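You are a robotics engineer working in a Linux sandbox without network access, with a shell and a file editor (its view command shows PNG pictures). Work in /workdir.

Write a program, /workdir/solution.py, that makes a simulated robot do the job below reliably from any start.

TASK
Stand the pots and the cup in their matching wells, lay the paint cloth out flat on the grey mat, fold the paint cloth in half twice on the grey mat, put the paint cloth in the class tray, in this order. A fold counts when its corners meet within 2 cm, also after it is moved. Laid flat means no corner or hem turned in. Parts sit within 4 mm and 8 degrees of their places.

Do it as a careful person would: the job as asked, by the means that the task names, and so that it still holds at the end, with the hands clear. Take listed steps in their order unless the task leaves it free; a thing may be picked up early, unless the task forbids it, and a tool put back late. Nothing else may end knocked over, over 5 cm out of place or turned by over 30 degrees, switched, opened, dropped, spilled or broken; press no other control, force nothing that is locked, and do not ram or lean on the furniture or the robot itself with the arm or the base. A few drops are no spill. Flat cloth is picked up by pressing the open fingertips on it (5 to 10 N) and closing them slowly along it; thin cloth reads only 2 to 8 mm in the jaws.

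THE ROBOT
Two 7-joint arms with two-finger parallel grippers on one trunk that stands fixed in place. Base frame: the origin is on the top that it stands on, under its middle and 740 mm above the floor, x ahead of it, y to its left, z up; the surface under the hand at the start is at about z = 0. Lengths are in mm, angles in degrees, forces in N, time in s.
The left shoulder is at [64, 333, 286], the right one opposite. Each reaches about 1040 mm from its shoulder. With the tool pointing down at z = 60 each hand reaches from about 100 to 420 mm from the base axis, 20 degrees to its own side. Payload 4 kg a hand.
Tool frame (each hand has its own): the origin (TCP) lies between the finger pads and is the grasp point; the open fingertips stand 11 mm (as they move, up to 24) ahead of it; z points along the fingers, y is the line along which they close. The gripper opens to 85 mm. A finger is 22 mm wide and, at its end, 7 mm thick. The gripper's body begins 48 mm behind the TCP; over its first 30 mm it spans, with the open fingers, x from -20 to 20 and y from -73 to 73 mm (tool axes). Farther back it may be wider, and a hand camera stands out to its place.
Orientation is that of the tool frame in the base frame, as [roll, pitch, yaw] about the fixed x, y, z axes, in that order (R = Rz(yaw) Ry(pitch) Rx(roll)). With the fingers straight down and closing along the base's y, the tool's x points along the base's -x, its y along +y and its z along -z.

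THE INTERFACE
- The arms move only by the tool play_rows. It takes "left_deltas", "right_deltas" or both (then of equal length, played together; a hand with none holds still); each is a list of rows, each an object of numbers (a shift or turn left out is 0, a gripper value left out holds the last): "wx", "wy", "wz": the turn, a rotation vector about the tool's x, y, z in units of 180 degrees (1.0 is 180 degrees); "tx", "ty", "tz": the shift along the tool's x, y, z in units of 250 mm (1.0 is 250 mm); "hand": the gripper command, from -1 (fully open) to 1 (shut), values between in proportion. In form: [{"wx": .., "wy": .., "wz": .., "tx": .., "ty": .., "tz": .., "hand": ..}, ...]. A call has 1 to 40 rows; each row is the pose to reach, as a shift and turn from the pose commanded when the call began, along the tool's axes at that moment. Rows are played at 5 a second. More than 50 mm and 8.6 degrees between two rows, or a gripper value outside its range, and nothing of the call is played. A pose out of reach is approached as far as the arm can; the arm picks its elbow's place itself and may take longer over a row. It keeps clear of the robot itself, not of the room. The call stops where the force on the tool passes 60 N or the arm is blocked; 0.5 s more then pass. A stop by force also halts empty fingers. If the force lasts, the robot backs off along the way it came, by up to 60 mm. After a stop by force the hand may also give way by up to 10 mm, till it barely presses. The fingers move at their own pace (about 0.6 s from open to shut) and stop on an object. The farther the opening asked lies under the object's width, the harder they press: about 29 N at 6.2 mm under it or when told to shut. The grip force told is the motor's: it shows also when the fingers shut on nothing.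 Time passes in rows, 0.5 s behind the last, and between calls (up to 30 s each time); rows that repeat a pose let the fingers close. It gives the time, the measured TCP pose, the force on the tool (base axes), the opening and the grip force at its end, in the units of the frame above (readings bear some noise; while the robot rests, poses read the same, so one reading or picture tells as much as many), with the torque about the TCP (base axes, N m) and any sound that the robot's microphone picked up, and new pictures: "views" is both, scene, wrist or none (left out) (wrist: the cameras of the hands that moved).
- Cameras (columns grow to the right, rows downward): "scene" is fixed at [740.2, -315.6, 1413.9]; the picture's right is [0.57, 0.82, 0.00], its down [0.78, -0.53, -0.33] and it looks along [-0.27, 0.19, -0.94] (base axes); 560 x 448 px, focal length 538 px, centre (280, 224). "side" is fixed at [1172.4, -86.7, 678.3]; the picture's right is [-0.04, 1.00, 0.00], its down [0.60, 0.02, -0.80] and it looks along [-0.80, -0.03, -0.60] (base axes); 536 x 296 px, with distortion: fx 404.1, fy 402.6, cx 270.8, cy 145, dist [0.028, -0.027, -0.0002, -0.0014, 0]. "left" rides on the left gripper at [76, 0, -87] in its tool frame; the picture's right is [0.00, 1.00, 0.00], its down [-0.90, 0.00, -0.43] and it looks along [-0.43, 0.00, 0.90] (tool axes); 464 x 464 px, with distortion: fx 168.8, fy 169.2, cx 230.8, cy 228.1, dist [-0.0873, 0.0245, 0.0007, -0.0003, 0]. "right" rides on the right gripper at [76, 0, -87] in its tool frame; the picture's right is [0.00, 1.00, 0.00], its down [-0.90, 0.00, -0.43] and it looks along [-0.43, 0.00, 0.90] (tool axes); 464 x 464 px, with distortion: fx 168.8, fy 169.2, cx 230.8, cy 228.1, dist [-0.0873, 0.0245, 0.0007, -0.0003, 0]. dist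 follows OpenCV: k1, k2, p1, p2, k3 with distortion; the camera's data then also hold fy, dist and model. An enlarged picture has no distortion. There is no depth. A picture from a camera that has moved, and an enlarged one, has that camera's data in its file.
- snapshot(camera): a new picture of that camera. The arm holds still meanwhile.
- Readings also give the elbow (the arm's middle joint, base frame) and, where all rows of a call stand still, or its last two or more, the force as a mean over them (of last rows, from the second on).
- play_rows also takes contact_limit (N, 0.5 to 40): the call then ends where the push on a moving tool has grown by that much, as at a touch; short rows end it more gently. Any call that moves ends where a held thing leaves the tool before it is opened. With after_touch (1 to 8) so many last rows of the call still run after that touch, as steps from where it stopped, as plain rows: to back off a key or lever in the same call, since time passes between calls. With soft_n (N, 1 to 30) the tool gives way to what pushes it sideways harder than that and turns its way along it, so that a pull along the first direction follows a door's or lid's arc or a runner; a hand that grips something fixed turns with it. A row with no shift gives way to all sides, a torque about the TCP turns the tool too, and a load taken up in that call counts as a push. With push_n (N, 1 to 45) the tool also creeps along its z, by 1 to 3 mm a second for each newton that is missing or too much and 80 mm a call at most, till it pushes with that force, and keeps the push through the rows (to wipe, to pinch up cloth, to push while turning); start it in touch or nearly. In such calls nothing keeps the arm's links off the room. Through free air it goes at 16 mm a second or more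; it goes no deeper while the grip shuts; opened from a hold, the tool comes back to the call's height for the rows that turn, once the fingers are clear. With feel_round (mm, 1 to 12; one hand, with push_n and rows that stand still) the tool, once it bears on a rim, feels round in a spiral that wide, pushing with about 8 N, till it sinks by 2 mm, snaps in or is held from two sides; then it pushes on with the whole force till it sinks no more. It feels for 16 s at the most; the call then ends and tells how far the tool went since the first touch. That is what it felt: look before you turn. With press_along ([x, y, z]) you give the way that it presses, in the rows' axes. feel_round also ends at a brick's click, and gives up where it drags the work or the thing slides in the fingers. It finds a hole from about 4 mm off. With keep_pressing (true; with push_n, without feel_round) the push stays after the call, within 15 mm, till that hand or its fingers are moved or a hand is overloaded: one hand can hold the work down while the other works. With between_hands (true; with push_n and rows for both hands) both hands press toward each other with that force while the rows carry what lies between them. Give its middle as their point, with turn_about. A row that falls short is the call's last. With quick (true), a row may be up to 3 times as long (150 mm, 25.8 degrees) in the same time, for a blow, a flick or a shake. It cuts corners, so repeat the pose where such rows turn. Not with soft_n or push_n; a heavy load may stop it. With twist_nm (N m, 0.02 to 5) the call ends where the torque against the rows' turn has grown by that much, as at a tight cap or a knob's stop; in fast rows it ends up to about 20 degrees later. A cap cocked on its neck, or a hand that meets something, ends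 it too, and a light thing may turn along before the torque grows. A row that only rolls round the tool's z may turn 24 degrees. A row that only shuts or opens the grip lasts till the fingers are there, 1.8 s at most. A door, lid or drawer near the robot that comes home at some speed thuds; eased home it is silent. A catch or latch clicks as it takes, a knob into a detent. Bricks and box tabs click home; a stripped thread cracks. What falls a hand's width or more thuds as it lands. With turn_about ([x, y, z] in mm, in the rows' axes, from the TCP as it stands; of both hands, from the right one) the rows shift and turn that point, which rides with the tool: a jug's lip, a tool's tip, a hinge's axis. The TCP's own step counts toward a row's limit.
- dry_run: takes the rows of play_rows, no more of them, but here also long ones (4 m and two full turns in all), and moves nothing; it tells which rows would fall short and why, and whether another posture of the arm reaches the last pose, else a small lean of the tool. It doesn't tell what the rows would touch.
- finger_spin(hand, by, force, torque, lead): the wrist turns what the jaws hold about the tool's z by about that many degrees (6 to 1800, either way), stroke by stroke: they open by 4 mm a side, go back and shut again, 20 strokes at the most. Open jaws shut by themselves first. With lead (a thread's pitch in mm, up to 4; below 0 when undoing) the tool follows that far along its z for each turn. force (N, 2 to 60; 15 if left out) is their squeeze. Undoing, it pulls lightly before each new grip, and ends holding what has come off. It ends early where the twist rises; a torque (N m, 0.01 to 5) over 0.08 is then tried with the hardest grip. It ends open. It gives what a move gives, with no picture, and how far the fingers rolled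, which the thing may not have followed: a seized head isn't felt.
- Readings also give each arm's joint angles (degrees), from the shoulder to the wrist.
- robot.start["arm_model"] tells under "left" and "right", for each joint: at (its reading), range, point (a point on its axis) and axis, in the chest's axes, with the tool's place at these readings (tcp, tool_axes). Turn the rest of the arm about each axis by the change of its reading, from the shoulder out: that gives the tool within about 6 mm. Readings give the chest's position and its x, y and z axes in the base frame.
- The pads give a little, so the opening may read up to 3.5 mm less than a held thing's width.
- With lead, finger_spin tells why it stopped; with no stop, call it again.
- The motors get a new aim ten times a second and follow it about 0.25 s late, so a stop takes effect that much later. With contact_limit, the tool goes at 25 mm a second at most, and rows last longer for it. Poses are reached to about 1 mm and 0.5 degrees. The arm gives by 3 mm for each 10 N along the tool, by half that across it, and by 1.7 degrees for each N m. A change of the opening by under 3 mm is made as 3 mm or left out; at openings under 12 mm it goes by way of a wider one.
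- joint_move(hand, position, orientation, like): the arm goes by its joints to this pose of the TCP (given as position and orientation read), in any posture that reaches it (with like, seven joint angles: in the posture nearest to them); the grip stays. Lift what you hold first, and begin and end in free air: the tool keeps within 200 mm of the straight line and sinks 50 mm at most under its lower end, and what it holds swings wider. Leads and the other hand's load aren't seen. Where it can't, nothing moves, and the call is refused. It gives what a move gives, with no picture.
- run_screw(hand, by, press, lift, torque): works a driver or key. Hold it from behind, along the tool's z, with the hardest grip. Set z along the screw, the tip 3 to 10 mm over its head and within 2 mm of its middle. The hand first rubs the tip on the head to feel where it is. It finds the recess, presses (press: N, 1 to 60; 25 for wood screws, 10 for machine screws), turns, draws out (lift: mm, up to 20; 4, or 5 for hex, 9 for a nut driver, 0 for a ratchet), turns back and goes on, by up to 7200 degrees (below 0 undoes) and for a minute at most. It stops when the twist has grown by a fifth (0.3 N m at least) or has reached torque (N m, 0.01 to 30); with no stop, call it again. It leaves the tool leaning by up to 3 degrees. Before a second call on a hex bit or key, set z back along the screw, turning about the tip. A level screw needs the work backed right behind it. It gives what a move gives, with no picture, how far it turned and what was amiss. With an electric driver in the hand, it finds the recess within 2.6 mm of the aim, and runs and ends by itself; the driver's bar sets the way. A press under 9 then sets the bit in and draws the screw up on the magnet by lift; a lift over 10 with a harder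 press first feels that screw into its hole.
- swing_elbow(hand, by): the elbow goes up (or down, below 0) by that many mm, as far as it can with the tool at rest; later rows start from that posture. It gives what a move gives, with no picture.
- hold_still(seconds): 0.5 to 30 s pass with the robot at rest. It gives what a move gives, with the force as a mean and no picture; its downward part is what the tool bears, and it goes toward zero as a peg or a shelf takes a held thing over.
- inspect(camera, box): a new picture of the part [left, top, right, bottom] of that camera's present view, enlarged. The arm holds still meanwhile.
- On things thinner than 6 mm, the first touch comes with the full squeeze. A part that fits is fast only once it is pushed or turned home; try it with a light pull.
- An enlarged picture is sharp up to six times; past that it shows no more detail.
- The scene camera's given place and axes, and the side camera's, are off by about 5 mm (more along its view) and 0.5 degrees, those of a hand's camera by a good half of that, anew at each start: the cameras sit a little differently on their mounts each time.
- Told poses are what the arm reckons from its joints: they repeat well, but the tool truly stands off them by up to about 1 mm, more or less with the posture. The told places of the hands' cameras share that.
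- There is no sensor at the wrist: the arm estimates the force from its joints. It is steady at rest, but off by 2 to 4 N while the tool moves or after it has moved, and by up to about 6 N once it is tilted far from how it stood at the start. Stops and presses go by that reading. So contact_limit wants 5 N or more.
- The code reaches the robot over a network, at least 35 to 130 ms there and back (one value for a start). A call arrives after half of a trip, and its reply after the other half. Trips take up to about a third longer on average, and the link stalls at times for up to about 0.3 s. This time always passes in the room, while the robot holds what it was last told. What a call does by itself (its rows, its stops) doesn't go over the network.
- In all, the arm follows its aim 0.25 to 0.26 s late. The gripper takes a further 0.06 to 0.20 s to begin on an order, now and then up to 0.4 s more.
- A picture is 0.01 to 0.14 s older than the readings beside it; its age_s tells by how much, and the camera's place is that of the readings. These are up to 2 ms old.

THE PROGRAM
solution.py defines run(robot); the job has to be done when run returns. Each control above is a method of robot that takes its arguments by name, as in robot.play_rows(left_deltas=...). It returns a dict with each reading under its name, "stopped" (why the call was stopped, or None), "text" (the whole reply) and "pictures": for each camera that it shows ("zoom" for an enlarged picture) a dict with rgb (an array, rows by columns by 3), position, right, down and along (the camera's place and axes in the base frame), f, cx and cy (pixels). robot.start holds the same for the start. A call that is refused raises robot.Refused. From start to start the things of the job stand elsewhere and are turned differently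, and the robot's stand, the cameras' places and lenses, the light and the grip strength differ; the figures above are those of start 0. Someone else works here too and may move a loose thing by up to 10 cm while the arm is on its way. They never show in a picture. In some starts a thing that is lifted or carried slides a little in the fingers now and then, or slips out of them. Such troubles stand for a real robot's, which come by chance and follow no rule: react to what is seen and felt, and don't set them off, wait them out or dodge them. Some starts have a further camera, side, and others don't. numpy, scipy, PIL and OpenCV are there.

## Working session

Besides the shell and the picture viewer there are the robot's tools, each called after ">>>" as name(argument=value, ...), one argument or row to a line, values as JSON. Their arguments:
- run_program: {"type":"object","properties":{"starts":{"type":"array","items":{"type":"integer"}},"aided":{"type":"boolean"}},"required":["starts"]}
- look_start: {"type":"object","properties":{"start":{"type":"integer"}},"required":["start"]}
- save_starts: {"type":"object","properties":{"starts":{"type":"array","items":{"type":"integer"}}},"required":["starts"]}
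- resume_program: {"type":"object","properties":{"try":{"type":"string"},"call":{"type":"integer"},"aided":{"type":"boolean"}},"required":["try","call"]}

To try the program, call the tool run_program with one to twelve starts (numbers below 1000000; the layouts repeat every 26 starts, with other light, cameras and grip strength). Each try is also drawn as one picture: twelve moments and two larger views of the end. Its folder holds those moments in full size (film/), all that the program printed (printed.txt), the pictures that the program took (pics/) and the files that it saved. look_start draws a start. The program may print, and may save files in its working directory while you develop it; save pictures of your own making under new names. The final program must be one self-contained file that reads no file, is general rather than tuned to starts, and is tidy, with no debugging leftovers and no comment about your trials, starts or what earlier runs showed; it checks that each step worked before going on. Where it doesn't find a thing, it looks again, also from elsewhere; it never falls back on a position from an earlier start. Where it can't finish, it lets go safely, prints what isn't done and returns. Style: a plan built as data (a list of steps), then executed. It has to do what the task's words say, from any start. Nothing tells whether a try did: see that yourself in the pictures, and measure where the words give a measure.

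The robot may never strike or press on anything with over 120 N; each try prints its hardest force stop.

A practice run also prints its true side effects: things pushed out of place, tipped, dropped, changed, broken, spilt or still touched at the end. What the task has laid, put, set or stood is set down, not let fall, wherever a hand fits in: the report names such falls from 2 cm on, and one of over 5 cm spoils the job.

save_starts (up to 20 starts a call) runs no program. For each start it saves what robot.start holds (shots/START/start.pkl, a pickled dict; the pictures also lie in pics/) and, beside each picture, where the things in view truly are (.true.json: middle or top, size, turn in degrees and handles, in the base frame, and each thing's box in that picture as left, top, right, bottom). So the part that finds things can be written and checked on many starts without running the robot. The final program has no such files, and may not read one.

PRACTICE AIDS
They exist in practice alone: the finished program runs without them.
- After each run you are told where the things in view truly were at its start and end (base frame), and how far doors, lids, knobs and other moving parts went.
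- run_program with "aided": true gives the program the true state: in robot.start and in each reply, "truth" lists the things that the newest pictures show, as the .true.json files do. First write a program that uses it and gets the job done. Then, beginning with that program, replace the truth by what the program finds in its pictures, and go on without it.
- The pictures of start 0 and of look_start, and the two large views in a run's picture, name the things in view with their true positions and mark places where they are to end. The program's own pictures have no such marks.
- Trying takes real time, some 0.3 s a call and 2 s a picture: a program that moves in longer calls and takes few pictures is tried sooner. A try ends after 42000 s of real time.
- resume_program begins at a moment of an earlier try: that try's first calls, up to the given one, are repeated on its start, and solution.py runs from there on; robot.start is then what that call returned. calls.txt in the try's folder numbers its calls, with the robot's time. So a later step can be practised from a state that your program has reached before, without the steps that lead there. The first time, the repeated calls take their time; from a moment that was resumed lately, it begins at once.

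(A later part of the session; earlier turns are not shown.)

```bash
cd /workdir && cat src/f_sight.py src/h_plan.py src/e25.py src/x_dev.py src/x_exp.py
```

```text
LONG, SHORT = 391.0, 272.0
STRIPES = (26.0, 41.5)


def spots(firsts, seconds):
    return np.array(list(itertools.product(firsts, seconds)), float)


def sides_of(quad):
    return np.linalg.norm(np.roll(quad, -1, axis=0) - quad, axis=1)


class Corner(collections.namedtuple("Corner", "xy course side score tip")):
    """A corner of the cloth. Its long hem runs along course; its short hem goes off to the left (side 1) or right."""

    def place(self, on_long, on_short):
        return self.xy + on_long * along(self.course) + on_short * along(self.course + 90 * self.side)

    @property
    def sure(self):
        return self.score - 0.3 * (1 - self.tip)


class ClothSight:
    """What one picture shows of the cloth, on a level raster."""

    STRIPE_RUN = np.arange(4, 80, 8)
    LOOKS_OF_CORNER = (("plain", spots((4, 11, 18), STRIPE_RUN[2:])),
                       ("red", spots(STRIPES, STRIPE_RUN)),
                       ("plain", spots((33.7, 50), STRIPE_RUN)),
                       ("bare", spots((-4, -9), np.arange(-4, 80, 8))),
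                       ("bare", spots(np.arange(-4, 54, 8), (-4, -9))))
    TIP = np.array([(6.0, 6.0), (5.0, 10.0), (10.0, 5.0)])

    def __init__(self, view, centre, radius, height, in_tray=False):
        self.grid = grid = Grid.around(centre, radius, 1.5)
        points = grid.points(height)
        self.seen = view.sample(view.clear, points) > 0.99
        r, g, b = np.log(view.sample(cv2.GaussianBlur(view.rgb, (0, 0), 0.5), points) + 6.0).transpose(2, 0, 1)
        tones = np.stack([r - g, b - g, g])
        inked = self.seen & (np.abs(tones[1] + 0.16) < 0.16)
        lines = ndimage.white_tophat(tones[0], 9) > 0.1
        from_bold, from_print = (ndimage.distance_transform_edt(~(inked & printed)) * grid.step
                                 for printed in (tones[0] > 0.52, (tones[0] > 0.52) | lines))
        beside = self.seen & (from_bold > 3) & (from_bold < 9) & (np.abs(tones[0]) < 0.14) & (tones[1] < -0.02)
        beige = np.median(tones[:, beside], axis=1) if beside.sum() > 60 else (0.02, -0.12, np.percentile(g, 97))
        red, blue, light = tones - np.reshape(beige, (3, 1, 1))
        hue = np.maximum.reduce([blue / 0.18, (blue + 0.057 * red) / -0.24, red / -0.15, red / 0.16 * (from_print > 5)])
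        dark = ramp(light + 1.08 * np.maximum(red, 0) * (from_print <= 5), 0.0, -0.45)
        bare = ramp(0.65 * hue + 0.35 * dark, 0.3, 0.7)
        if in_tray:
            bare = np.maximum(ramp(hue, 0.8, 1.2), ramp(red + 0.04 * np.minimum(light, 0), 0.02, 0.055) * (from_print > 2.5))
        self.picture = view.sample(view.rgb, points)  #D
        self.maps = {"cloth": (1 - bare) * self.seen, "bare": bare * self.seen}
        self.maps["red"] = self.maps["cloth"] * ramp(red, 0.15, 0.5)
        self.maps["plain"] = self.maps["cloth"] - self.maps["red"]

    def values(self, kind, xy):
        cells = np.moveaxis(self.grid.cell(xy), -1, 0)
        return ndimage.map_coordinates(self.maps[kind], cells, order=1)

    def patch(self):
        """The raster cells of the one patch of cloth that bears the most print."""
        solid = ndimage.binary_opening(self.maps["cloth"] > 0.5, iterations=3)
        solid = ndimage.binary_closing(solid, iterations=2)
        labels, count = ndimage.label(solid)
        weights = ndimage.sum(self.maps["red"] * ndimage.binary_dilation(self.maps["plain"] > 0.8, iterations=3) + 0.02,
                              labels, np.arange(1, count + 1))
        if count == 0 or weights.max() < 80:
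            return np.zeros_like(solid)
        return ndimage.binary_fill_holes(labels == 1 + np.argmax(weights))

    def places(self, inset=0):
        """The places on the patch that lie at least this far inside it."""
        return self.grid.place(np.argwhere(ndimage.distance_transform_edt(self.patch) * self.grid.step > inset))

    @property
    def centre(self):
        return self.places().mean(axis=0) if self.patch.any() else None

    @property
    def middle(self):
        """The place that lies deepest within the patch and near to its centre."""
        depth = ndimage.distance_transform_edt(self.patch) * self.grid.step
        return self.grid.peak(depth - 0.3 * np.hypot(self.grid.x - self.centre[0], self.grid.y - self.centre[1]))[0]

    @property
    def share(self):
        """The patch's area as a share of the whole cloth's."""
        return self.patch.sum() * self.grid.step ** 2 / (LONG * SHORT)

    @property
    def cut_off(self):
        """Whether the patch reaches to where the picture ends."""
        return bool((self.patch & ~ndimage.binary_erosion(self.seen, iterations=6)).any())

    def likeness(self, xy, course, side):
        """How well each part of a corner's pattern matches, for arrays of places and courses."""
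        turn = np.radians(course)[..., None, None]
        ahead = np.concatenate([np.cos(turn), np.sin(turn)], -1)
        aside = side * np.concatenate([-np.sin(turn), np.cos(turn)], -1)
        return np.array([self.values(kind, xy[..., None, :] + at[:, :1] * ahead + at[:, 1:] * aside).mean(axis=-1)
                         for kind, at in self.LOOKS_OF_CORNER + (("plain", self.TIP),)])

    def corner_near(self, xy, course, side):
        def misfit(trial):
            parts = self.likeness(trial[:2], trial[2], side)
            edges = self.values("cloth", [Corner(trial[:2], trial[2], side, 0, 0).place(*at) for at in hems])
            return -parts[:5].sum() - 0.3 * parts[5] + 0.5 * np.abs(edges - 0.5).mean()

        hems = np.vstack([spots([0], range(24, 70, 9)), spots(range(24, 58, 6), [0])])
        first = np.array([*xy, course])
        best = optimize.minimize(misfit, first, method="Nelder-Mead", options={
            "initial_simplex": first + np.vstack([np.zeros(3), 3 * np.eye(3)]), "xatol": 0.2, "fatol": 0.003}).x
        parts = self.likeness(best[:2], best[2], side)
        return Corner(best[:2], wrap(best[2]), side, float(parts[:5].prod() ** 0.5), float(parts[5]))

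    def corners(self):
        """The corners that lie open with nothing around them, the clearest first."""
        share = self.grid.ring_mean(self.patch.astype(np.float32), 30)
        outside = ndimage.distance_transform_edt(~self.patch) * self.grid.step
        places = self.grid.place(2 * np.argwhere(((share > 0.1) & (share < 0.36) & (outside < 16))[::2, ::2]))
        courses = np.arange(0.0, 360.0, 6.0)
        found = []
        for side in (1, -1):
            scores = self.likeness(places[:, None], courses[None], side)[:5].prod(axis=0)
            while scores.size and scores.max() > 0.15:
                place, course = np.unravel_index(np.argmax(scores), scores.shape)
                found.append(self.corner_near(places[place], courses[course], side))
                scores[np.linalg.norm(places - places[place], axis=1) < 35] = 0
        found = [corner for corner in found if corner.sure > 0.55]
        found += [corner for corner in self.frame if all(norm(corner.xy - seen.xy) > 20 for seen in found)
                  and self.values("cloth", [corner.place(8, 45), corner.place(45, 8)]).min() > 0.5]
        return sorted(found, key=lambda corner: -corner.sure)

    def frame(self):
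        """If the cloth lies flat but for its corners: where these belong, in turn and beginning with a long hem."""
        if self.share < 0.9:
            return []
        quad = self.outline()
        quad = np.roll(quad, np.argmax(sides_of(quad)) % 2, axis=0)
        if np.abs(sides_of(quad) - [LONG, SHORT] * 2).max() > 10:
            return []
        courses = [heading(quad[k ^ 1] - quad[k]) for k in range(4)]
        return [Corner(xy, course, np.sign(wrap(heading(quad.mean(axis=0) - xy) - course)), 0.9, 0.0)
                for xy, course in zip(quad, courses)]

    def tips(self):
        """The points at which the patch sticks out, as corners of no known side. Stripes speak for a true corner."""
        places, tips = self.places(), []
        for turn in range(0, 360, 20) if len(places) else ():
            xy = places[np.argmax(places @ along(turn))]
            near = places[np.linalg.norm(places - xy, axis=1) < 70]
            pointed = 1 - len(near) * self.grid.step ** 2 / (math.pi * 70 ** 2 / 2)
            score = 0.6 * min(pointed, 0.5) + min(self.values("red", near).mean(), 0.15)
            tips.append(Corner(xy, heading(near.mean(axis=0) - xy), 0, score, 1.0))
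        tips.sort(key=lambda tip: -tip.score)
        return [tip for k, tip in enumerate(tips) if all(norm(tip.xy - better.xy) > 40 for better in tips[:k])]

    def hems(self):
        """Pairs of open corners with a whole hem between them, and that hem's length."""
        for first, second in itertools.combinations(self.corners, 2):
            line = second.xy - first.xy
            for length, turn in ((LONG, 0), (SHORT, 90)):
                askew = max(abs(wrap(first.course + turn * first.side - heading(line))),
                            abs(wrap(second.course + turn * second.side - heading(-line))))
                if first.side != second.side and -45 < norm(line) - length < 12 and askew < 25:
                    yield first, second, length

    def lies_flat(self):
        """Whether the whole cloth shows, with no corner or hem turned in."""
        whole = [corner for corner in self.corners if corner.score > 0.6 and corner.tip > 0.85]
        if not self.frame or not all(any(norm(place.xy - c.xy) < 8 for c in whole) for place in self.frame):
            return False
        quad = np.array([corner.place(8, 8) for corner in self.frame])
        cover = [self.values("cloth", np.linspace(a, b, 60)) for a, b in zip(quad, np.roll(quad, -1, axis=0))]
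        return ndimage.uniform_filter1d(np.concatenate(cover), 6).min() > 0.5

    def outline(self):
        """The corners, in turn, of the four straight lines that fit the patch's rim."""
        rims, _ = cv2.findContours(self.patch.astype(np.uint8), cv2.RETR_EXTERNAL, cv2.CHAIN_APPROX_NONE)
        rim = self.grid.place(max(rims, key=len)[:, 0, ::-1]).astype(np.float32)
        quad = cv2.boxPoints(cv2.minAreaRect(rim)).astype(float)
        for reach in (25, 8):
            lines = []
            for a, b in zip(quad, np.roll(quad, -1, axis=0)):
                way = unit(b - a)
                on, off = (rim - a) @ way, (rim - a) @ (-way[1], way[0])
                near = rim[(np.abs(off) < reach) & (on > 12) & (on < norm(b - a) - 12)]
                fit = cv2.fitLine(near, cv2.DIST_HUBER, 0, 0.01, 0.01).ravel() if len(near) > 20 else (*way, *a)
                lines.append(cross((fit[2], fit[3], 1), (fit[2] + fit[0], fit[3] + fit[1], 1)))
            meets = np.array([cross(lines[k - 1], lines[k]) for k in range(4)], float)
            quad = meets[:, :2] / meets[:, 2:]
        return quad + [unit(xy - quad.mean(axis=0)) for xy in quad]

    def mismatch(self, quad):
        """How far apart the corners of a twice folded cloth lie, whose outline ends with its open corner.

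        Layers that stick out make steps there. The top layer's stripes tell its length, and so that of the bottom
        layer, which is the rest of the same sheet."""
        course = heading(quad[2] + quad[3] - quad[0] - quad[1])
        sharp = ndimage.binary_opening(self.patch | (self.maps["cloth"] > 0.5), np.ones((3, 3)))
        places = self.grid.place(np.argwhere(sharp & ndimage.binary_dilation(self.patch, iterations=3)))
        places = places[(places - quad[0]) @ along(course) > 110]
        ahead, inward = (places - quad[0]) @ along(course) - LONG / 2, (places - quad[3]) @ along(course - 90)
        steps = places[[np.argmax(ahead - 0.25 * inward), np.argmax(0.25 * ahead - inward)]]
        stripes = (self.values("red", places) > 0.5) & (inward > 25) & (inward < 75)
        if stripes.sum() < 100:
            return math.inf
        top = np.polyfit(inward[stripes], ahead[stripes], 1)[1] + np.mean(STRIPES)
        lengthwise = ahead[inward < 35].max() - min(top, 3 - top)
        sideways = max(np.ptp(inward[ahead > ahead.max() - 50]) - SHORT / 2 - 1, 0)
        self.parts = np.round([norm(steps[0] - steps[1]), lengthwise, sideways, top], 1)  #D
        return max(norm(steps[0] - steps[1]), math.hypot(lengthwise, sideways))


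Mat = collections.namedtuple("Mat", "centre far edge")
MAT_SIZE = np.array([500.0, 540.0])


def find_mat(view):
    """The grey mat's middle, the x of its far side and that of the table's edge beyond it (or None)."""
    grid = Grid((0, -500), (950, 700), 3.0)
    seen = view.sample(view.clear, grid.points())
    red, blue, light = (view.sample(tone, grid.points()) for tone in view.tones)
    grey = ramp(blue, -0.08, -0.02) * ramp(np.abs(red + 0.04), 0.16, 0.10) * ramp(np.abs(light + 0.1), 0.6, 0.4)
    wood = ramp(red, 0.10, 0.16) * ramp(blue, -0.15, -0.25)
    size = (MAT_SIZE / grid.step).round().astype(int)
    score = cv2.blur(((grey - wood) * seen).astype(np.float32), tuple(size[::-1]), borderType=cv2.BORDER_CONSTANT)
    centre, share = grid.peak(score)
    if share < 0.3:
        return None
    far = centre[0] + MAT_SIZE[0] / 2
    beside = (np.abs(grid.y - centre[1]) < 220) & (seen > 0.99)
    profile = (blue * beside).sum(axis=1) / np.maximum(beside.sum(axis=1), 1)
    rise = np.convolve(profile, [0.25] * 4 + [0] + [-0.25] * 4, "same")
    rise *= (np.abs(grid.x[:, 0] - far - 95) < 80) & (ndimage.minimum_filter1d(beside.sum(axis=1), 11) > 40)
    return Mat(centre, far, grid.x[np.argmax(rise), 0] if rise.max() > 0.06 else None)


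Step = collections.namedtuple("Step", "what do check builds_on_last", defaults=(None, False))
SETBACKS = 8


def make_plan(pots, cloth):
    """The job's steps. One with no check of its own goes on till it sees that it is done."""
    return [Step("find the tray and its wells", pots.find_wells),
            *[Step(f"stand the {vessel.name} in its well", functools.partial(pots.stand, vessel)) for vessel in VESSELS],
            Step("find the grey mat", cloth.find_mat),
            Step("lay the cloth flat on the mat", cloth.lay_flat),
            Step("fold the cloth once", cloth.fold_once, cloth.is_folded_once, True),
            Step("fold the cloth a second time", cloth.fold_twice, cloth.is_folded_twice, True),
            Step("put the cloth in the tray", cloth.put_in_tray, cloth.is_in_tray, True),
            Step("see that the pots and the cup still stand in their wells", pots.restand)]


def worked(step, cloth):
    try:
        step.do()
        return step.check is None or step.check()
    except Mishap as mishap:
        log("MISHAP", mishap)  #D
        cloth.let_go()
        return False


def execute(plan, cloth):
    """Does the steps in turn. After a setback it goes back to the last step whose result still holds."""
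    index = setbacks = retries = 0
    try:
        while index < len(plan):
            if worked(plan[index], cloth):
                log("DONE", plan[index].what, cloth.rig.now["t"])  #D
                index, retries = index + 1, 0
                continue
            setbacks, retries = setbacks + 1, retries + 1
            log("SETBACK", plan[index].what, cloth.rig.now["t"])  #D
            if setbacks > SETBACKS:
                raise Trouble("too many setbacks")
            while plan[index].builds_on_last and not (retries < 3 and plan[index - 1].check and plan[index - 1].check()):
                index -= 1
    except (Trouble, Mishap) as trouble:
        print(f"Stopped: {trouble}. Not done:", "; ".join(step.what for step in plan[index:]))
        log("TROUBLE", trouble)  #D


def run(robot):
    rig = Rig(robot)
    pots = PotWork(rig)
    cloth = ClothWork(rig, pots)
    try:  #D
        execute(make_plan(pots, cloth), cloth)
    except Exception:  #D
        import traceback; log(traceback.format_exc())  #D
    cloth.withdraw()
    log("END", rig.now["t"], round(time.time() - T0))  #D
STARTS = [208, 211, 212, 214, 217, 219, 220, 222, 224, 227, 229, 230]
def run(robot):
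    V.update(cap=9600)
    V['cams'] = {None: ('scene',), 'shut': ('left',), 'foldlift': ('left',)}; V['skip'] = ('tent', 'trayturn', 'foldhang', 'foldlaid', 'trayin')
    rig = Rig(robot); pots = PotWork(rig); W = ClothWork(rig, pots)
    try:
        plan = make_plan(pots, W); n = [s.what for s in plan].index('lay the cloth flat on the mat')
        execute(plan, W)
        while time.time() - T0 < 7400:
            log('AGAIN', rig.now['t']); execute(plan[n:], W)
        W.withdraw()
    except Exception as e:
        import traceback; log(traceback.format_exc())
    log('END', rig.now['t'], round(time.time() - T0))
import time
T0 = time.time()
def log(*a):
    with open('log.txt', 'a') as f: print(*a, file=f)
def thing(r, name):
    return [t for t in (r.get('truth') or []) if t['name'].startswith(name)]
def true_xy(g, v):
    t = thing(g.now, v.paint + ' ')
    return t[0]['centre'] if t else ''
def trace(g, hands, tag=''):
    L = g.now; g.n = getattr(g, 'n', 0) + 1
    log(f"     .{tag} t={L['t']} R{time.time()-T0:.0f}", *[f"{h[0]}:{L[h+'_position']} F{[round(v) for v in L[h+'_ft_force']]} g{L[h+'_finger_gap']} q{[round(v) for v in L[h+'_joint angles']]}".replace(', ',',') for h in hands], ' '.join(L.get('pictures') or {}))
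    for l in L['text'].split('\n'):
        if not l.startswith(('t:', 'left_', 'right_', 'chest', 'left joints', 'right joints')): log('       !', l[:220])
def truth(g, r=None, quiet=False):
    t = thing(r or g.now, 'paint cloth')
    if not t:
        t = thing(g.call('snapshot', camera='scene'), 'paint cloth')
    if t:
        t = t[0]; g.open = t.get('lies_open')
        if not quiet: log('  TRUE cloth', {k: v for k, v in t.items() if k not in ('name', 'box', 'corners')})
        return np.array(t['own_corners']), np.array(t['centre'])
V = dict(rounds=30, cap=6000, hin=20, cin=17, drag=38, up=20, hover=5.5, hover2=7, lz=18, vend=0, same=False)
def short_truth(g, r=None):
    t = thing(r or g.now, 'paint cloth')
    if t: g.C = np.array(t[0]['own_corners']); g.open = t[0].get('lies_open')
    return (str(np.array(t[0]['own_corners']).round().astype(int).tolist()).replace(' ', ''), t[0].get('lies_open')) if t else None
def overtime():
    if time.time() - T0 > V.get('cap', 3000): raise Trouble('time')
def peek(W, tag, target=None, r=110):
    if target is not None and V.get('cams') and tag not in V.get('skip', ()):
        pics(W.rig, tag, target, r, V['cams'].get(tag, V['cams'][None]))
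    elif V.get('peek', True):
        r = W.rig.call('snapshot', camera='scene'); log('PEEK', tag, r.get('t'), short_truth(W.rig, r))
    overtime()
def report(W, sight, hand):
    g = W.rig; g.k = getattr(g, 'k', 0) + 1; T = short_truth(g); C = g.C[:, :2] if T else np.zeros((4, 2))
    log('SIGHT', g.k, hand, g.now['t'], T, [(int(np.argmin(np.linalg.norm(C - k.xy, axis=1))), round(float(np.min(np.linalg.norm(C - k.xy, axis=1)))), k.side, round(k.score, 2), round(k.tip, 1)) for k in sight.corners])
    G = sight.grid; im = np.ascontiguousarray(sight.picture.astype(np.uint8)); px = lambda p: tuple(int(round(x)) for x in G.cell(p)[::-1])
    for k in sight.corners:
        cv2.line(im, px(k.place(-5, -5)), px(k.place(55, -5)), (0, 255, 0), 1); cv2.line(im, px(k.place(-5, -5)), px(k.place(-5, 80)), (0, 255, 0), 1)
    for k, p in enumerate(C): cv2.circle(im, px(p), 4, [(0, 255, 0), (0, 255, 255), (0, 0, 255), (255, 0, 255)][k], 1)
    cv2.imwrite('sight%02d.png' % g.k, im[::-1, ::-1, ::-1])
    overtime()
def mismatch(g):
    if not hasattr(g, 'C'): return None
    C = g.C[:, :2]
    return round(norm(C[0] - C[1])), round(norm(C[2] - C[3])), round(max(norm(p - q) for p in C for q in C))
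import os, re
SETUP = {7: ([495.12, -363.32], [2.68, -0.5, -1.94, 0.13, -0.13, -0.09], (408., 121.)), 6: ([496.75, -312.22], [0.08, -3.25, -1.7, -0.22, -0.14, 0.03], (411., 172.)), 13: ([495.66, -313.28], [-0.88, 2.07, 3.25, -0.07, 0.74, 0.47], (411., 166.))}
def setup(robot, cap=2400):
    global T0; T0 = time.time()
    g = Rig(robot); S = int(re.search(r'start(\d+)', os.getcwd())[1]); V.update(cap=cap)
    tray, mount, mat = SETUP[S]
    g.mount['right'] = np.array(mount)
    P = PotWork.__new__(PotWork); P.rig = g; P.tray = Tray(tray, 0, []); W = ClothWork(g, P)
    W.mat = Mat(np.array(mat), mat[0] + 250, mat[0] + 290); W.hands.tray = P.tray
    P.check_tray = lambda *a: None; P.lies = {}; P.stood = set()
    return g, W, W.hands
def pics(g, *a):
    try: pics_(g, *a)
    except Exception as e: log('pics failed', repr(e))
    overtime()
def pics_(g, tag, target, r=110, cams=('scene', 'side')):
    g.np = getattr(g, 'np', 0) + 1; t = None
    for cam in cams:
        if cam in HANDS: v = g.as_view(cam, g.call('snapshot', camera=cam)['pictures'][cam])
        else:
            g.fixed = getattr(g, 'fixed', {})
            if cam not in g.fixed:
                try: g.fixed[cam] = View(g.robot.snapshot(camera=cam)['pictures'][cam])
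                except Exception: g.fixed[cam] = None
            v = g.fixed[cam]
            if v is None: continue
        px = v.pixels([target + r * np.array(d) for d in np.vstack([np.eye(3), -np.eye(3)])])
        c = v.pixels([target])[0]; h = min(max((px.max(0) - px.min(0)).max() / 2, 30), 140)
        box = np.clip([c - h, c + h], 0, v.rgb.shape[1::-1]).round().astype(int).ravel().tolist()
        try: z = g.call('inspect', camera=cam, box=box)
        except g.robot.Refused as e: log('inspect refused', e); continue
        cv2.imwrite('x%02d_%s_%s.png' % (g.np, tag, cam), np.asarray(z['pictures']['zoom']['rgb'])[..., ::-1])
        t = short_truth(g, z)
    log('PIC', g.np, tag, g.now['t'], t, {h: (tip_of(g.pose(h)).round().astype(int).tolist(), round(g.pose(h).yaw), g.gap(h)) for h in HANDS})
def trial(): return int(re.search(r'(\d+)_start', os.getcwd())[1]) if re.search(r'(\d+)_start', os.getcwd()) else 0
def corners(g):
    short_truth(g, g.call('snapshot', camera='scene')); return g.C.copy()
def spread_of(C): return round(max(norm(p - q) for p in C for q in C))
def arm_balls(hand, pose, gap=50):
    j = posture(hand, pose)[0]; wrist = pose.p - WRIST_TO_TCP * pose.axes[:, 2]
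    out = unit(at(wrist - SHOULDER[hand], 0)); s = math.radians(j[1])
    elbow = SHOULDER[hand] + UPPER_ARM * (math.sin(s) * out + math.cos(s) * UP)
    b = hand_balls(gap); B = [np.hstack([pose.p + b[:, :3] @ pose.axes.T, b[:, 3:]])]
    for a, c in ((SHOULDER[hand], elbow), (elbow, wrist)): B.append(np.hstack([np.linspace(a, c, 10), np.full((10, 1), 52)]))
    return np.vstack(B)
def arms_room(l, r):
    a, b = arm_balls('left', l), arm_balls('right', r)
    return round(float((np.linalg.norm(a[:, None, :3] - b[None, :, :3], axis=2) - a[:, 3:] - b[:, 3]).min()))
```

```bash
cd /workdir && cat src/a_motion.py; cat st4.py; cat t40.py
```

```text
import collections
import copy
import functools
import itertools
import math

import cv2
import numpy as np
from scipy import ndimage, optimize
from scipy.spatial.transform import Rotation

HANDS = ("left", "right")
SHOULDER = {"left": np.array([60.0, 330.0, 286.0]), "right": np.array([60.0, -330.0, 286.0])}
UPPER_ARM, FOREARM, WRIST_TO_TCP = 421.0, 314.0, 309.5
FINGERS_DOWN = np.diag([-1.0, 1.0, -1.0])
FULL_GAP = 85.0
ROWS_PER_S = 5


def norm(v):
    return float(np.linalg.norm(v))


def unit(v):
    v = np.asarray(v, float)
    return v / max(norm(v), 1e-9)


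def heading(v):
    return math.degrees(math.atan2(v[1], v[0]))


def along(degrees):
    return np.array([math.cos(math.radians(degrees)), math.sin(math.radians(degrees))])


def cross(a, b):
    return np.array([a[1] * b[2] - a[2] * b[1], a[2] * b[0] - a[0] * b[2], a[0] * b[1] - a[1] * b[0]])


def wrap(degrees):
    return (degrees + 180.0) % 360.0 - 180.0


def at(xy, z):
    return np.array([xy[0], xy[1], z], float)


def tip_ahead(gap):
    """How far the fingertips stand ahead of the TCP at this opening."""
    return 24.3 - 57.2 * (1 - math.sqrt(1 - (gap / 114.3 - 0.09) ** 2))


class Pose:
    """A tool pose: the fingers point down, turned by yaw, then leant over.

    At yaw 0 the jaws close along y and the camera is on the -x side. Yaw is not wrapped, so
    that it also tells how the wrist is wound. lean is a level vector in degrees that points
    to where the wrist leans."""

    def __init__(self, p, yaw, lean=(0.0, 0.0)):
        self.p, self.yaw, self.lean = np.array(p, float), float(yaw), np.array(lean, float)

    def axes(self):
        tilt = cv2.Rodrigues(np.radians([-self.lean[1], self.lean[0], 0.0]))[0]
        return tilt @ cv2.Rodrigues(np.radians([0.0, 0.0, self.yaw]))[0] @ FINGERS_DOWN

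    def but(self, p=None, z=None, yaw=None, lean=None):
        p = self.p if p is None else p
        return Pose(p if z is None else at(p, z), self.yaw if yaw is None else yaw,
                    self.lean if lean is None else lean)

    def shifted(self, by):
        return self.but(p=self.p + by)

    def toward(self, other, share):
        return Pose(self.p + (other.p - self.p) * share, self.yaw + (other.yaw - self.yaw) * share,
                    self.lean + (other.lean - self.lean) * share)


def azimuth(hand, pose):
    return heading(pose.p - WRIST_TO_TCP * pose.axes[:, 2] - SHOULDER[hand])


def wound(hand, pose):
    """The same pose, with the winding of the yaw that the wrist's range allows."""
    base = azimuth(hand, pose)
    return pose.but(yaw=base + (pose.yaw - base) % 360.0)


def posture(hand, pose):
    """Joint angles with the elbow up, and the degrees to spare at the tightest joint."""
    axes = pose.axes
    tool = axes[:, 2]
    reach = pose.p - WRIST_TO_TCP * tool - SHOULDER[hand]
    span = norm(reach)
    cosine = (span ** 2 - UPPER_ARM ** 2 - FOREARM ** 2) / (2 * UPPER_ARM * FOREARM)
    if abs(cosine) >= 1:
        return None, -abs(span - 490.0) / 5
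    elbow = math.acos(cosine)
    shoulder = math.acos(reach[2] / span) - math.atan2(FOREARM * math.sin(elbow), UPPER_ARM + FOREARM * cosine)
    out = unit(at(reach, 0))
    side = cross([0, 0, 1], out)
    fore = out * math.sin(shoulder + elbow) + at((0, 0), math.cos(shoulder + elbow))
    hinge = unit(cross(fore, tool))
    twist = math.degrees(math.atan2(cross(side, hinge) @ fore, side @ hinge))
    bend = math.degrees(math.acos(np.clip(fore @ tool, -1, 1)))
    roll = math.degrees(math.atan2(cross(hinge, -axes[:, 1]) @ tool, -hinge @ axes[:, 1]))
    expected = heading(out) + 180.0 - pose.yaw
    roll = expected + wrap(roll - expected)
    sign = 1 if hand == "left" else -1
    joints = [-sign * heading(out), math.degrees(shoulder), 0.0, math.degrees(elbow), sign * twist, bend, sign * roll]
    spare = min(145 - joints[3], joints[3] - 12, 117 - bend, bend, 175 - abs(roll), 175 - abs(twist))
    return joints, spare


def swing(hand, start, end):
    """Poses from start to end that take the wrist round the arm's base, with the lean turning along."""
    def polar(pose):
        wrist = (pose.p - WRIST_TO_TCP * pose.axes[:, 2] - SHOULDER[hand])[:2]
        lean = [pose.lean @ along(pose.yaw), pose.lean @ along(pose.yaw + 90)]
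        return np.array([norm(wrist), heading(wrist), pose.p[2], pose.yaw, *lean])

    a, b = polar(start), polar(end)
    count = 1 + int(max(abs(b[1] - a[1]) / 15, abs(b[3] - a[3]) / 40))
    poses = []
    for k in range(1, count + 1):
        radius, bearing, z, yaw, ahead, aside = a + (b - a) * k / count
        pose = Pose((0, 0, 0), yaw, ahead * along(yaw) + aside * along(yaw + 90))
        wrist = SHOULDER[hand][:2] + radius * along(bearing)
        poses.append(pose.but(p=wrist + WRIST_TO_TCP * pose.axes[:2, 2], z=z))
    return poses


class Trouble(Exception):
    """A step that can't be done."""


class Rig:
    """Moves the two arms through poses in the base frame."""

    def __init__(self, robot):
        self.robot = robot
        self.now = robot.start
        self.aim = {}
        self.mount = {hand: np.zeros(6) for hand in HANDS}

    def call(self, name, **arguments):
        reply = getattr(self.robot, name)(**arguments)
        if "left_position" in reply:
            self.now = reply
        return reply

    def pose(self, hand):
        axes = Rotation.from_euler("xyz", self.now[hand + "_orientation"], degrees=True).as_matrix()
        up = -axes[:, 2]
        pose = Pose(self.now[hand + "_position"], 0.0, unit(up[:2]) * math.degrees(math.acos(min(up[2], 1.0))))
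        yaw = heading((pose.axes @ FINGERS_DOWN).T @ -axes[:, 0])
        roll = self.now[hand + "_joint angles"][6] * (1 if hand == "left" else -1)
        expected = azimuth(hand, pose.but(yaw=yaw)) + 180.0 - roll
        return pose.but(yaw=expected + wrap(yaw - expected))

    def gap(self, hand):
        return self.now[hand + "_finger_gap"]

    def origin(self, hand):
        """The commanded pose: the reading, unless the hand was left pressing on something."""
        return self.aim.get(hand) or self.pose(hand)

    def rows(self, hand, track):
        start = self.origin(hand)
        back = start.axes.T
        rows = []
        for pose, gap in track:
            shift = back @ (pose.p - start.p) / 250.0
            turn = Rotation.from_matrix(back @ pose.axes).as_rotvec() / math.pi
            row = dict(zip(("tx", "ty", "tz", "wx", "wy", "wz"), map(float, [*shift, *turn])))
            if gap is not None:
                row["hand"] = float(np.clip(1 - 2 * gap / FULL_GAP, -1, 1))
            rows.append(row)
        return rows

    def play(self, tracks, pressing=False, **options):
        """Plays a (pose, gap) for each row; returns why it was stopped, or None."""
        for first in range(0, len(next(iter(tracks.values()))), 40):
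            parts = {hand: track[first:first + 40] for hand, track in tracks.items()}
            reply = self.call("play_rows", **{h + "_deltas": self.rows(h, t) for h, t in parts.items()}, **options)
            for hand, part in parts.items():
                self.aim[hand] = part[-1][0] if pressing and not reply["stopped"] else None
            trace(self, tracks)  #D
            if reply["stopped"]:
                return reply["stopped"]
        return None

    def tracks(self, ways, speed, gap=None, turn_rate=40.0):
        """Rows through each hand's list of poses, with the hands in step."""
        here = {hand: self.origin(hand) for hand in ways}
        tracks = {hand: [] for hand in ways}
        for stage in zip(*ways.values()):
            goal = dict(zip(ways, stage))
            seconds = max(max(norm(goal[h].p - here[h].p) / speed,
                              math.hypot(goal[h].yaw - here[h].yaw, norm(goal[h].lean - here[h].lean)) / turn_rate)
                          for h in ways)
            count = max(1, math.ceil(seconds * ROWS_PER_S))
            for hand in ways:
                tracks[hand] += [(here[hand].toward(goal[hand], (k + 1) / count), gap) for k in range(count)]
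            here = goal
        return tracks

    def move(self, ways, speed=220.0, gap=None, rest=0, **options):
        ways = {hand: way if isinstance(way, list) else [way] for hand, way in ways.items()}
        tracks = self.tracks(ways, speed, gap)
        return self.play({hand: track + track[-1:] * rest for hand, track in tracks.items()}, **options)

    def jump(self, hand, pose, like=None):
        """Goes by the joints to a pose, with the elbow up."""
        self.call("joint_move", hand=hand, position=[float(v) for v in pose.p],
                  orientation=[float(v) for v in Rotation.from_matrix(pose.axes).as_euler("xyz", degrees=True)],
                  like=[float(v) for v in (like or posture(hand, pose)[0])])
        self.aim[hand] = None

    def reset_elbow(self, hand, pose, limit=22):
        """If the elbow has wandered to the side, goes to a pose in free air with it up again."""
        if abs(self.now[hand + "_joint angles"][2]) < limit:
            return False
        here = self.pose(hand)
        self.move({hand: here.but(z=max(here.p[2], 220))})
        try:
            self.jump(hand, pose)
        except self.robot.Refused as why:
            log("   jump refused", why)  #D
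            return False
        trace(self, [hand], "elbow")  #D
        return True

    def reachable(self, ways):
        """Whether the robot itself finds every pose of these ways in reach and clear of its body."""
        rows = {hand + "_deltas": self.rows(hand, [(pose, None) for pose in way]) for hand, way in ways.items()}
        try:
            text = self.call("dry_run", **rows)["text"]
            log("   dry:", text[:150])  #D
            return "fall short" not in text
        except self.robot.Refused as why:
            log("   dry refused", why)  #D
            return False

    def view(self, camera):
        """The camera's picture from the last call, or else a new one."""
        picture = (self.now.get("pictures") or {}).get(camera)
        return self.as_view(camera, picture or self.call("snapshot", camera=camera)["pictures"][camera])

    def as_view(self, camera, picture):
        return View(picture, self.gap(camera)).remounted(self.mount[camera]) if camera in HANDS else View(picture)

    def zoom(self, camera, centre, radius):
        """An enlarged picture of a circle on the table."""
        view = self.view(camera)
        pixels = view.pixels([at(centre + radius * along(turn), 0) for turn in range(0, 360, 30)])
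        size = view.rgb.shape[1::-1]
        box = np.clip([pixels.min(axis=0), pixels.max(axis=0)], 0, size).round().astype(int).ravel().tolist()
        return self.as_view(camera, self.call("inspect", camera=camera, box=box)["pictures"]["zoom"])

import sys,re
for s in sys.argv[2:]:
    print('==',s); on=False
    for l in open(f'runs/{sys.argv[1]}_start{s}/log.txt'):
        if l.startswith(('DONE find the grey','AGAIN','SETBACK')): on=True; print(l.strip()[:40])
        if l.startswith('FLAT'): on=False; print(l.strip())
        if not on: continue
        if l.startswith('SIGHT'):
            m=re.match(r"SIGHT (\d+) (\w)\w+ (\S+) (?:\('.*?', ([\d.]+)\)|None) (.*)",l); print(' S',m[1],m[2],int(float(m[3])),m[4],m[5].replace(' ','')[:90])
        if l.startswith('PINCH'): print('      P',' '.join(a[0]+b for a,b in re.findall(r"'(\w+)': \(([\d.]+)",l)),end='')
        if l.startswith('SPAN'): print('  ',l.strip().replace("'",''),end='')
        if l.startswith('MISHAP'): print('  ',l.strip(),end='')
        if l.startswith('PEEK over'): print('  DRAWN',end='')
import sys,glob,cv2,numpy as np
run,s,a,b=sys.argv[1],sys.argv[2],int(sys.argv[3]),int(sys.argv[4]); ims=[]; size=int(sys.argv[5]) if len(sys.argv)>5 else 256
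for n in range(a,b+1):
    im=cv2.imread(f'runs/{run}_start{s}/sight{n:02d}.png')
    if im is None: continue
    h=im.shape[0]; c=max(0,(h-340)//2); im=cv2.resize(im[c:h-c,c:h-c],(size,size),interpolation=cv2.INTER_AREA); cv2.putText(im,str(n),(5,20),0,0.7,(255,255,255),2); ims.append(im)
k=1536//size
while len(ims)%k: ims.append(ims[0]*0)
cv2.imwrite('v/a.png',np.vstack([np.hstack(ims[i:i+k]) for i in range(0,len(ims),k)]))
```

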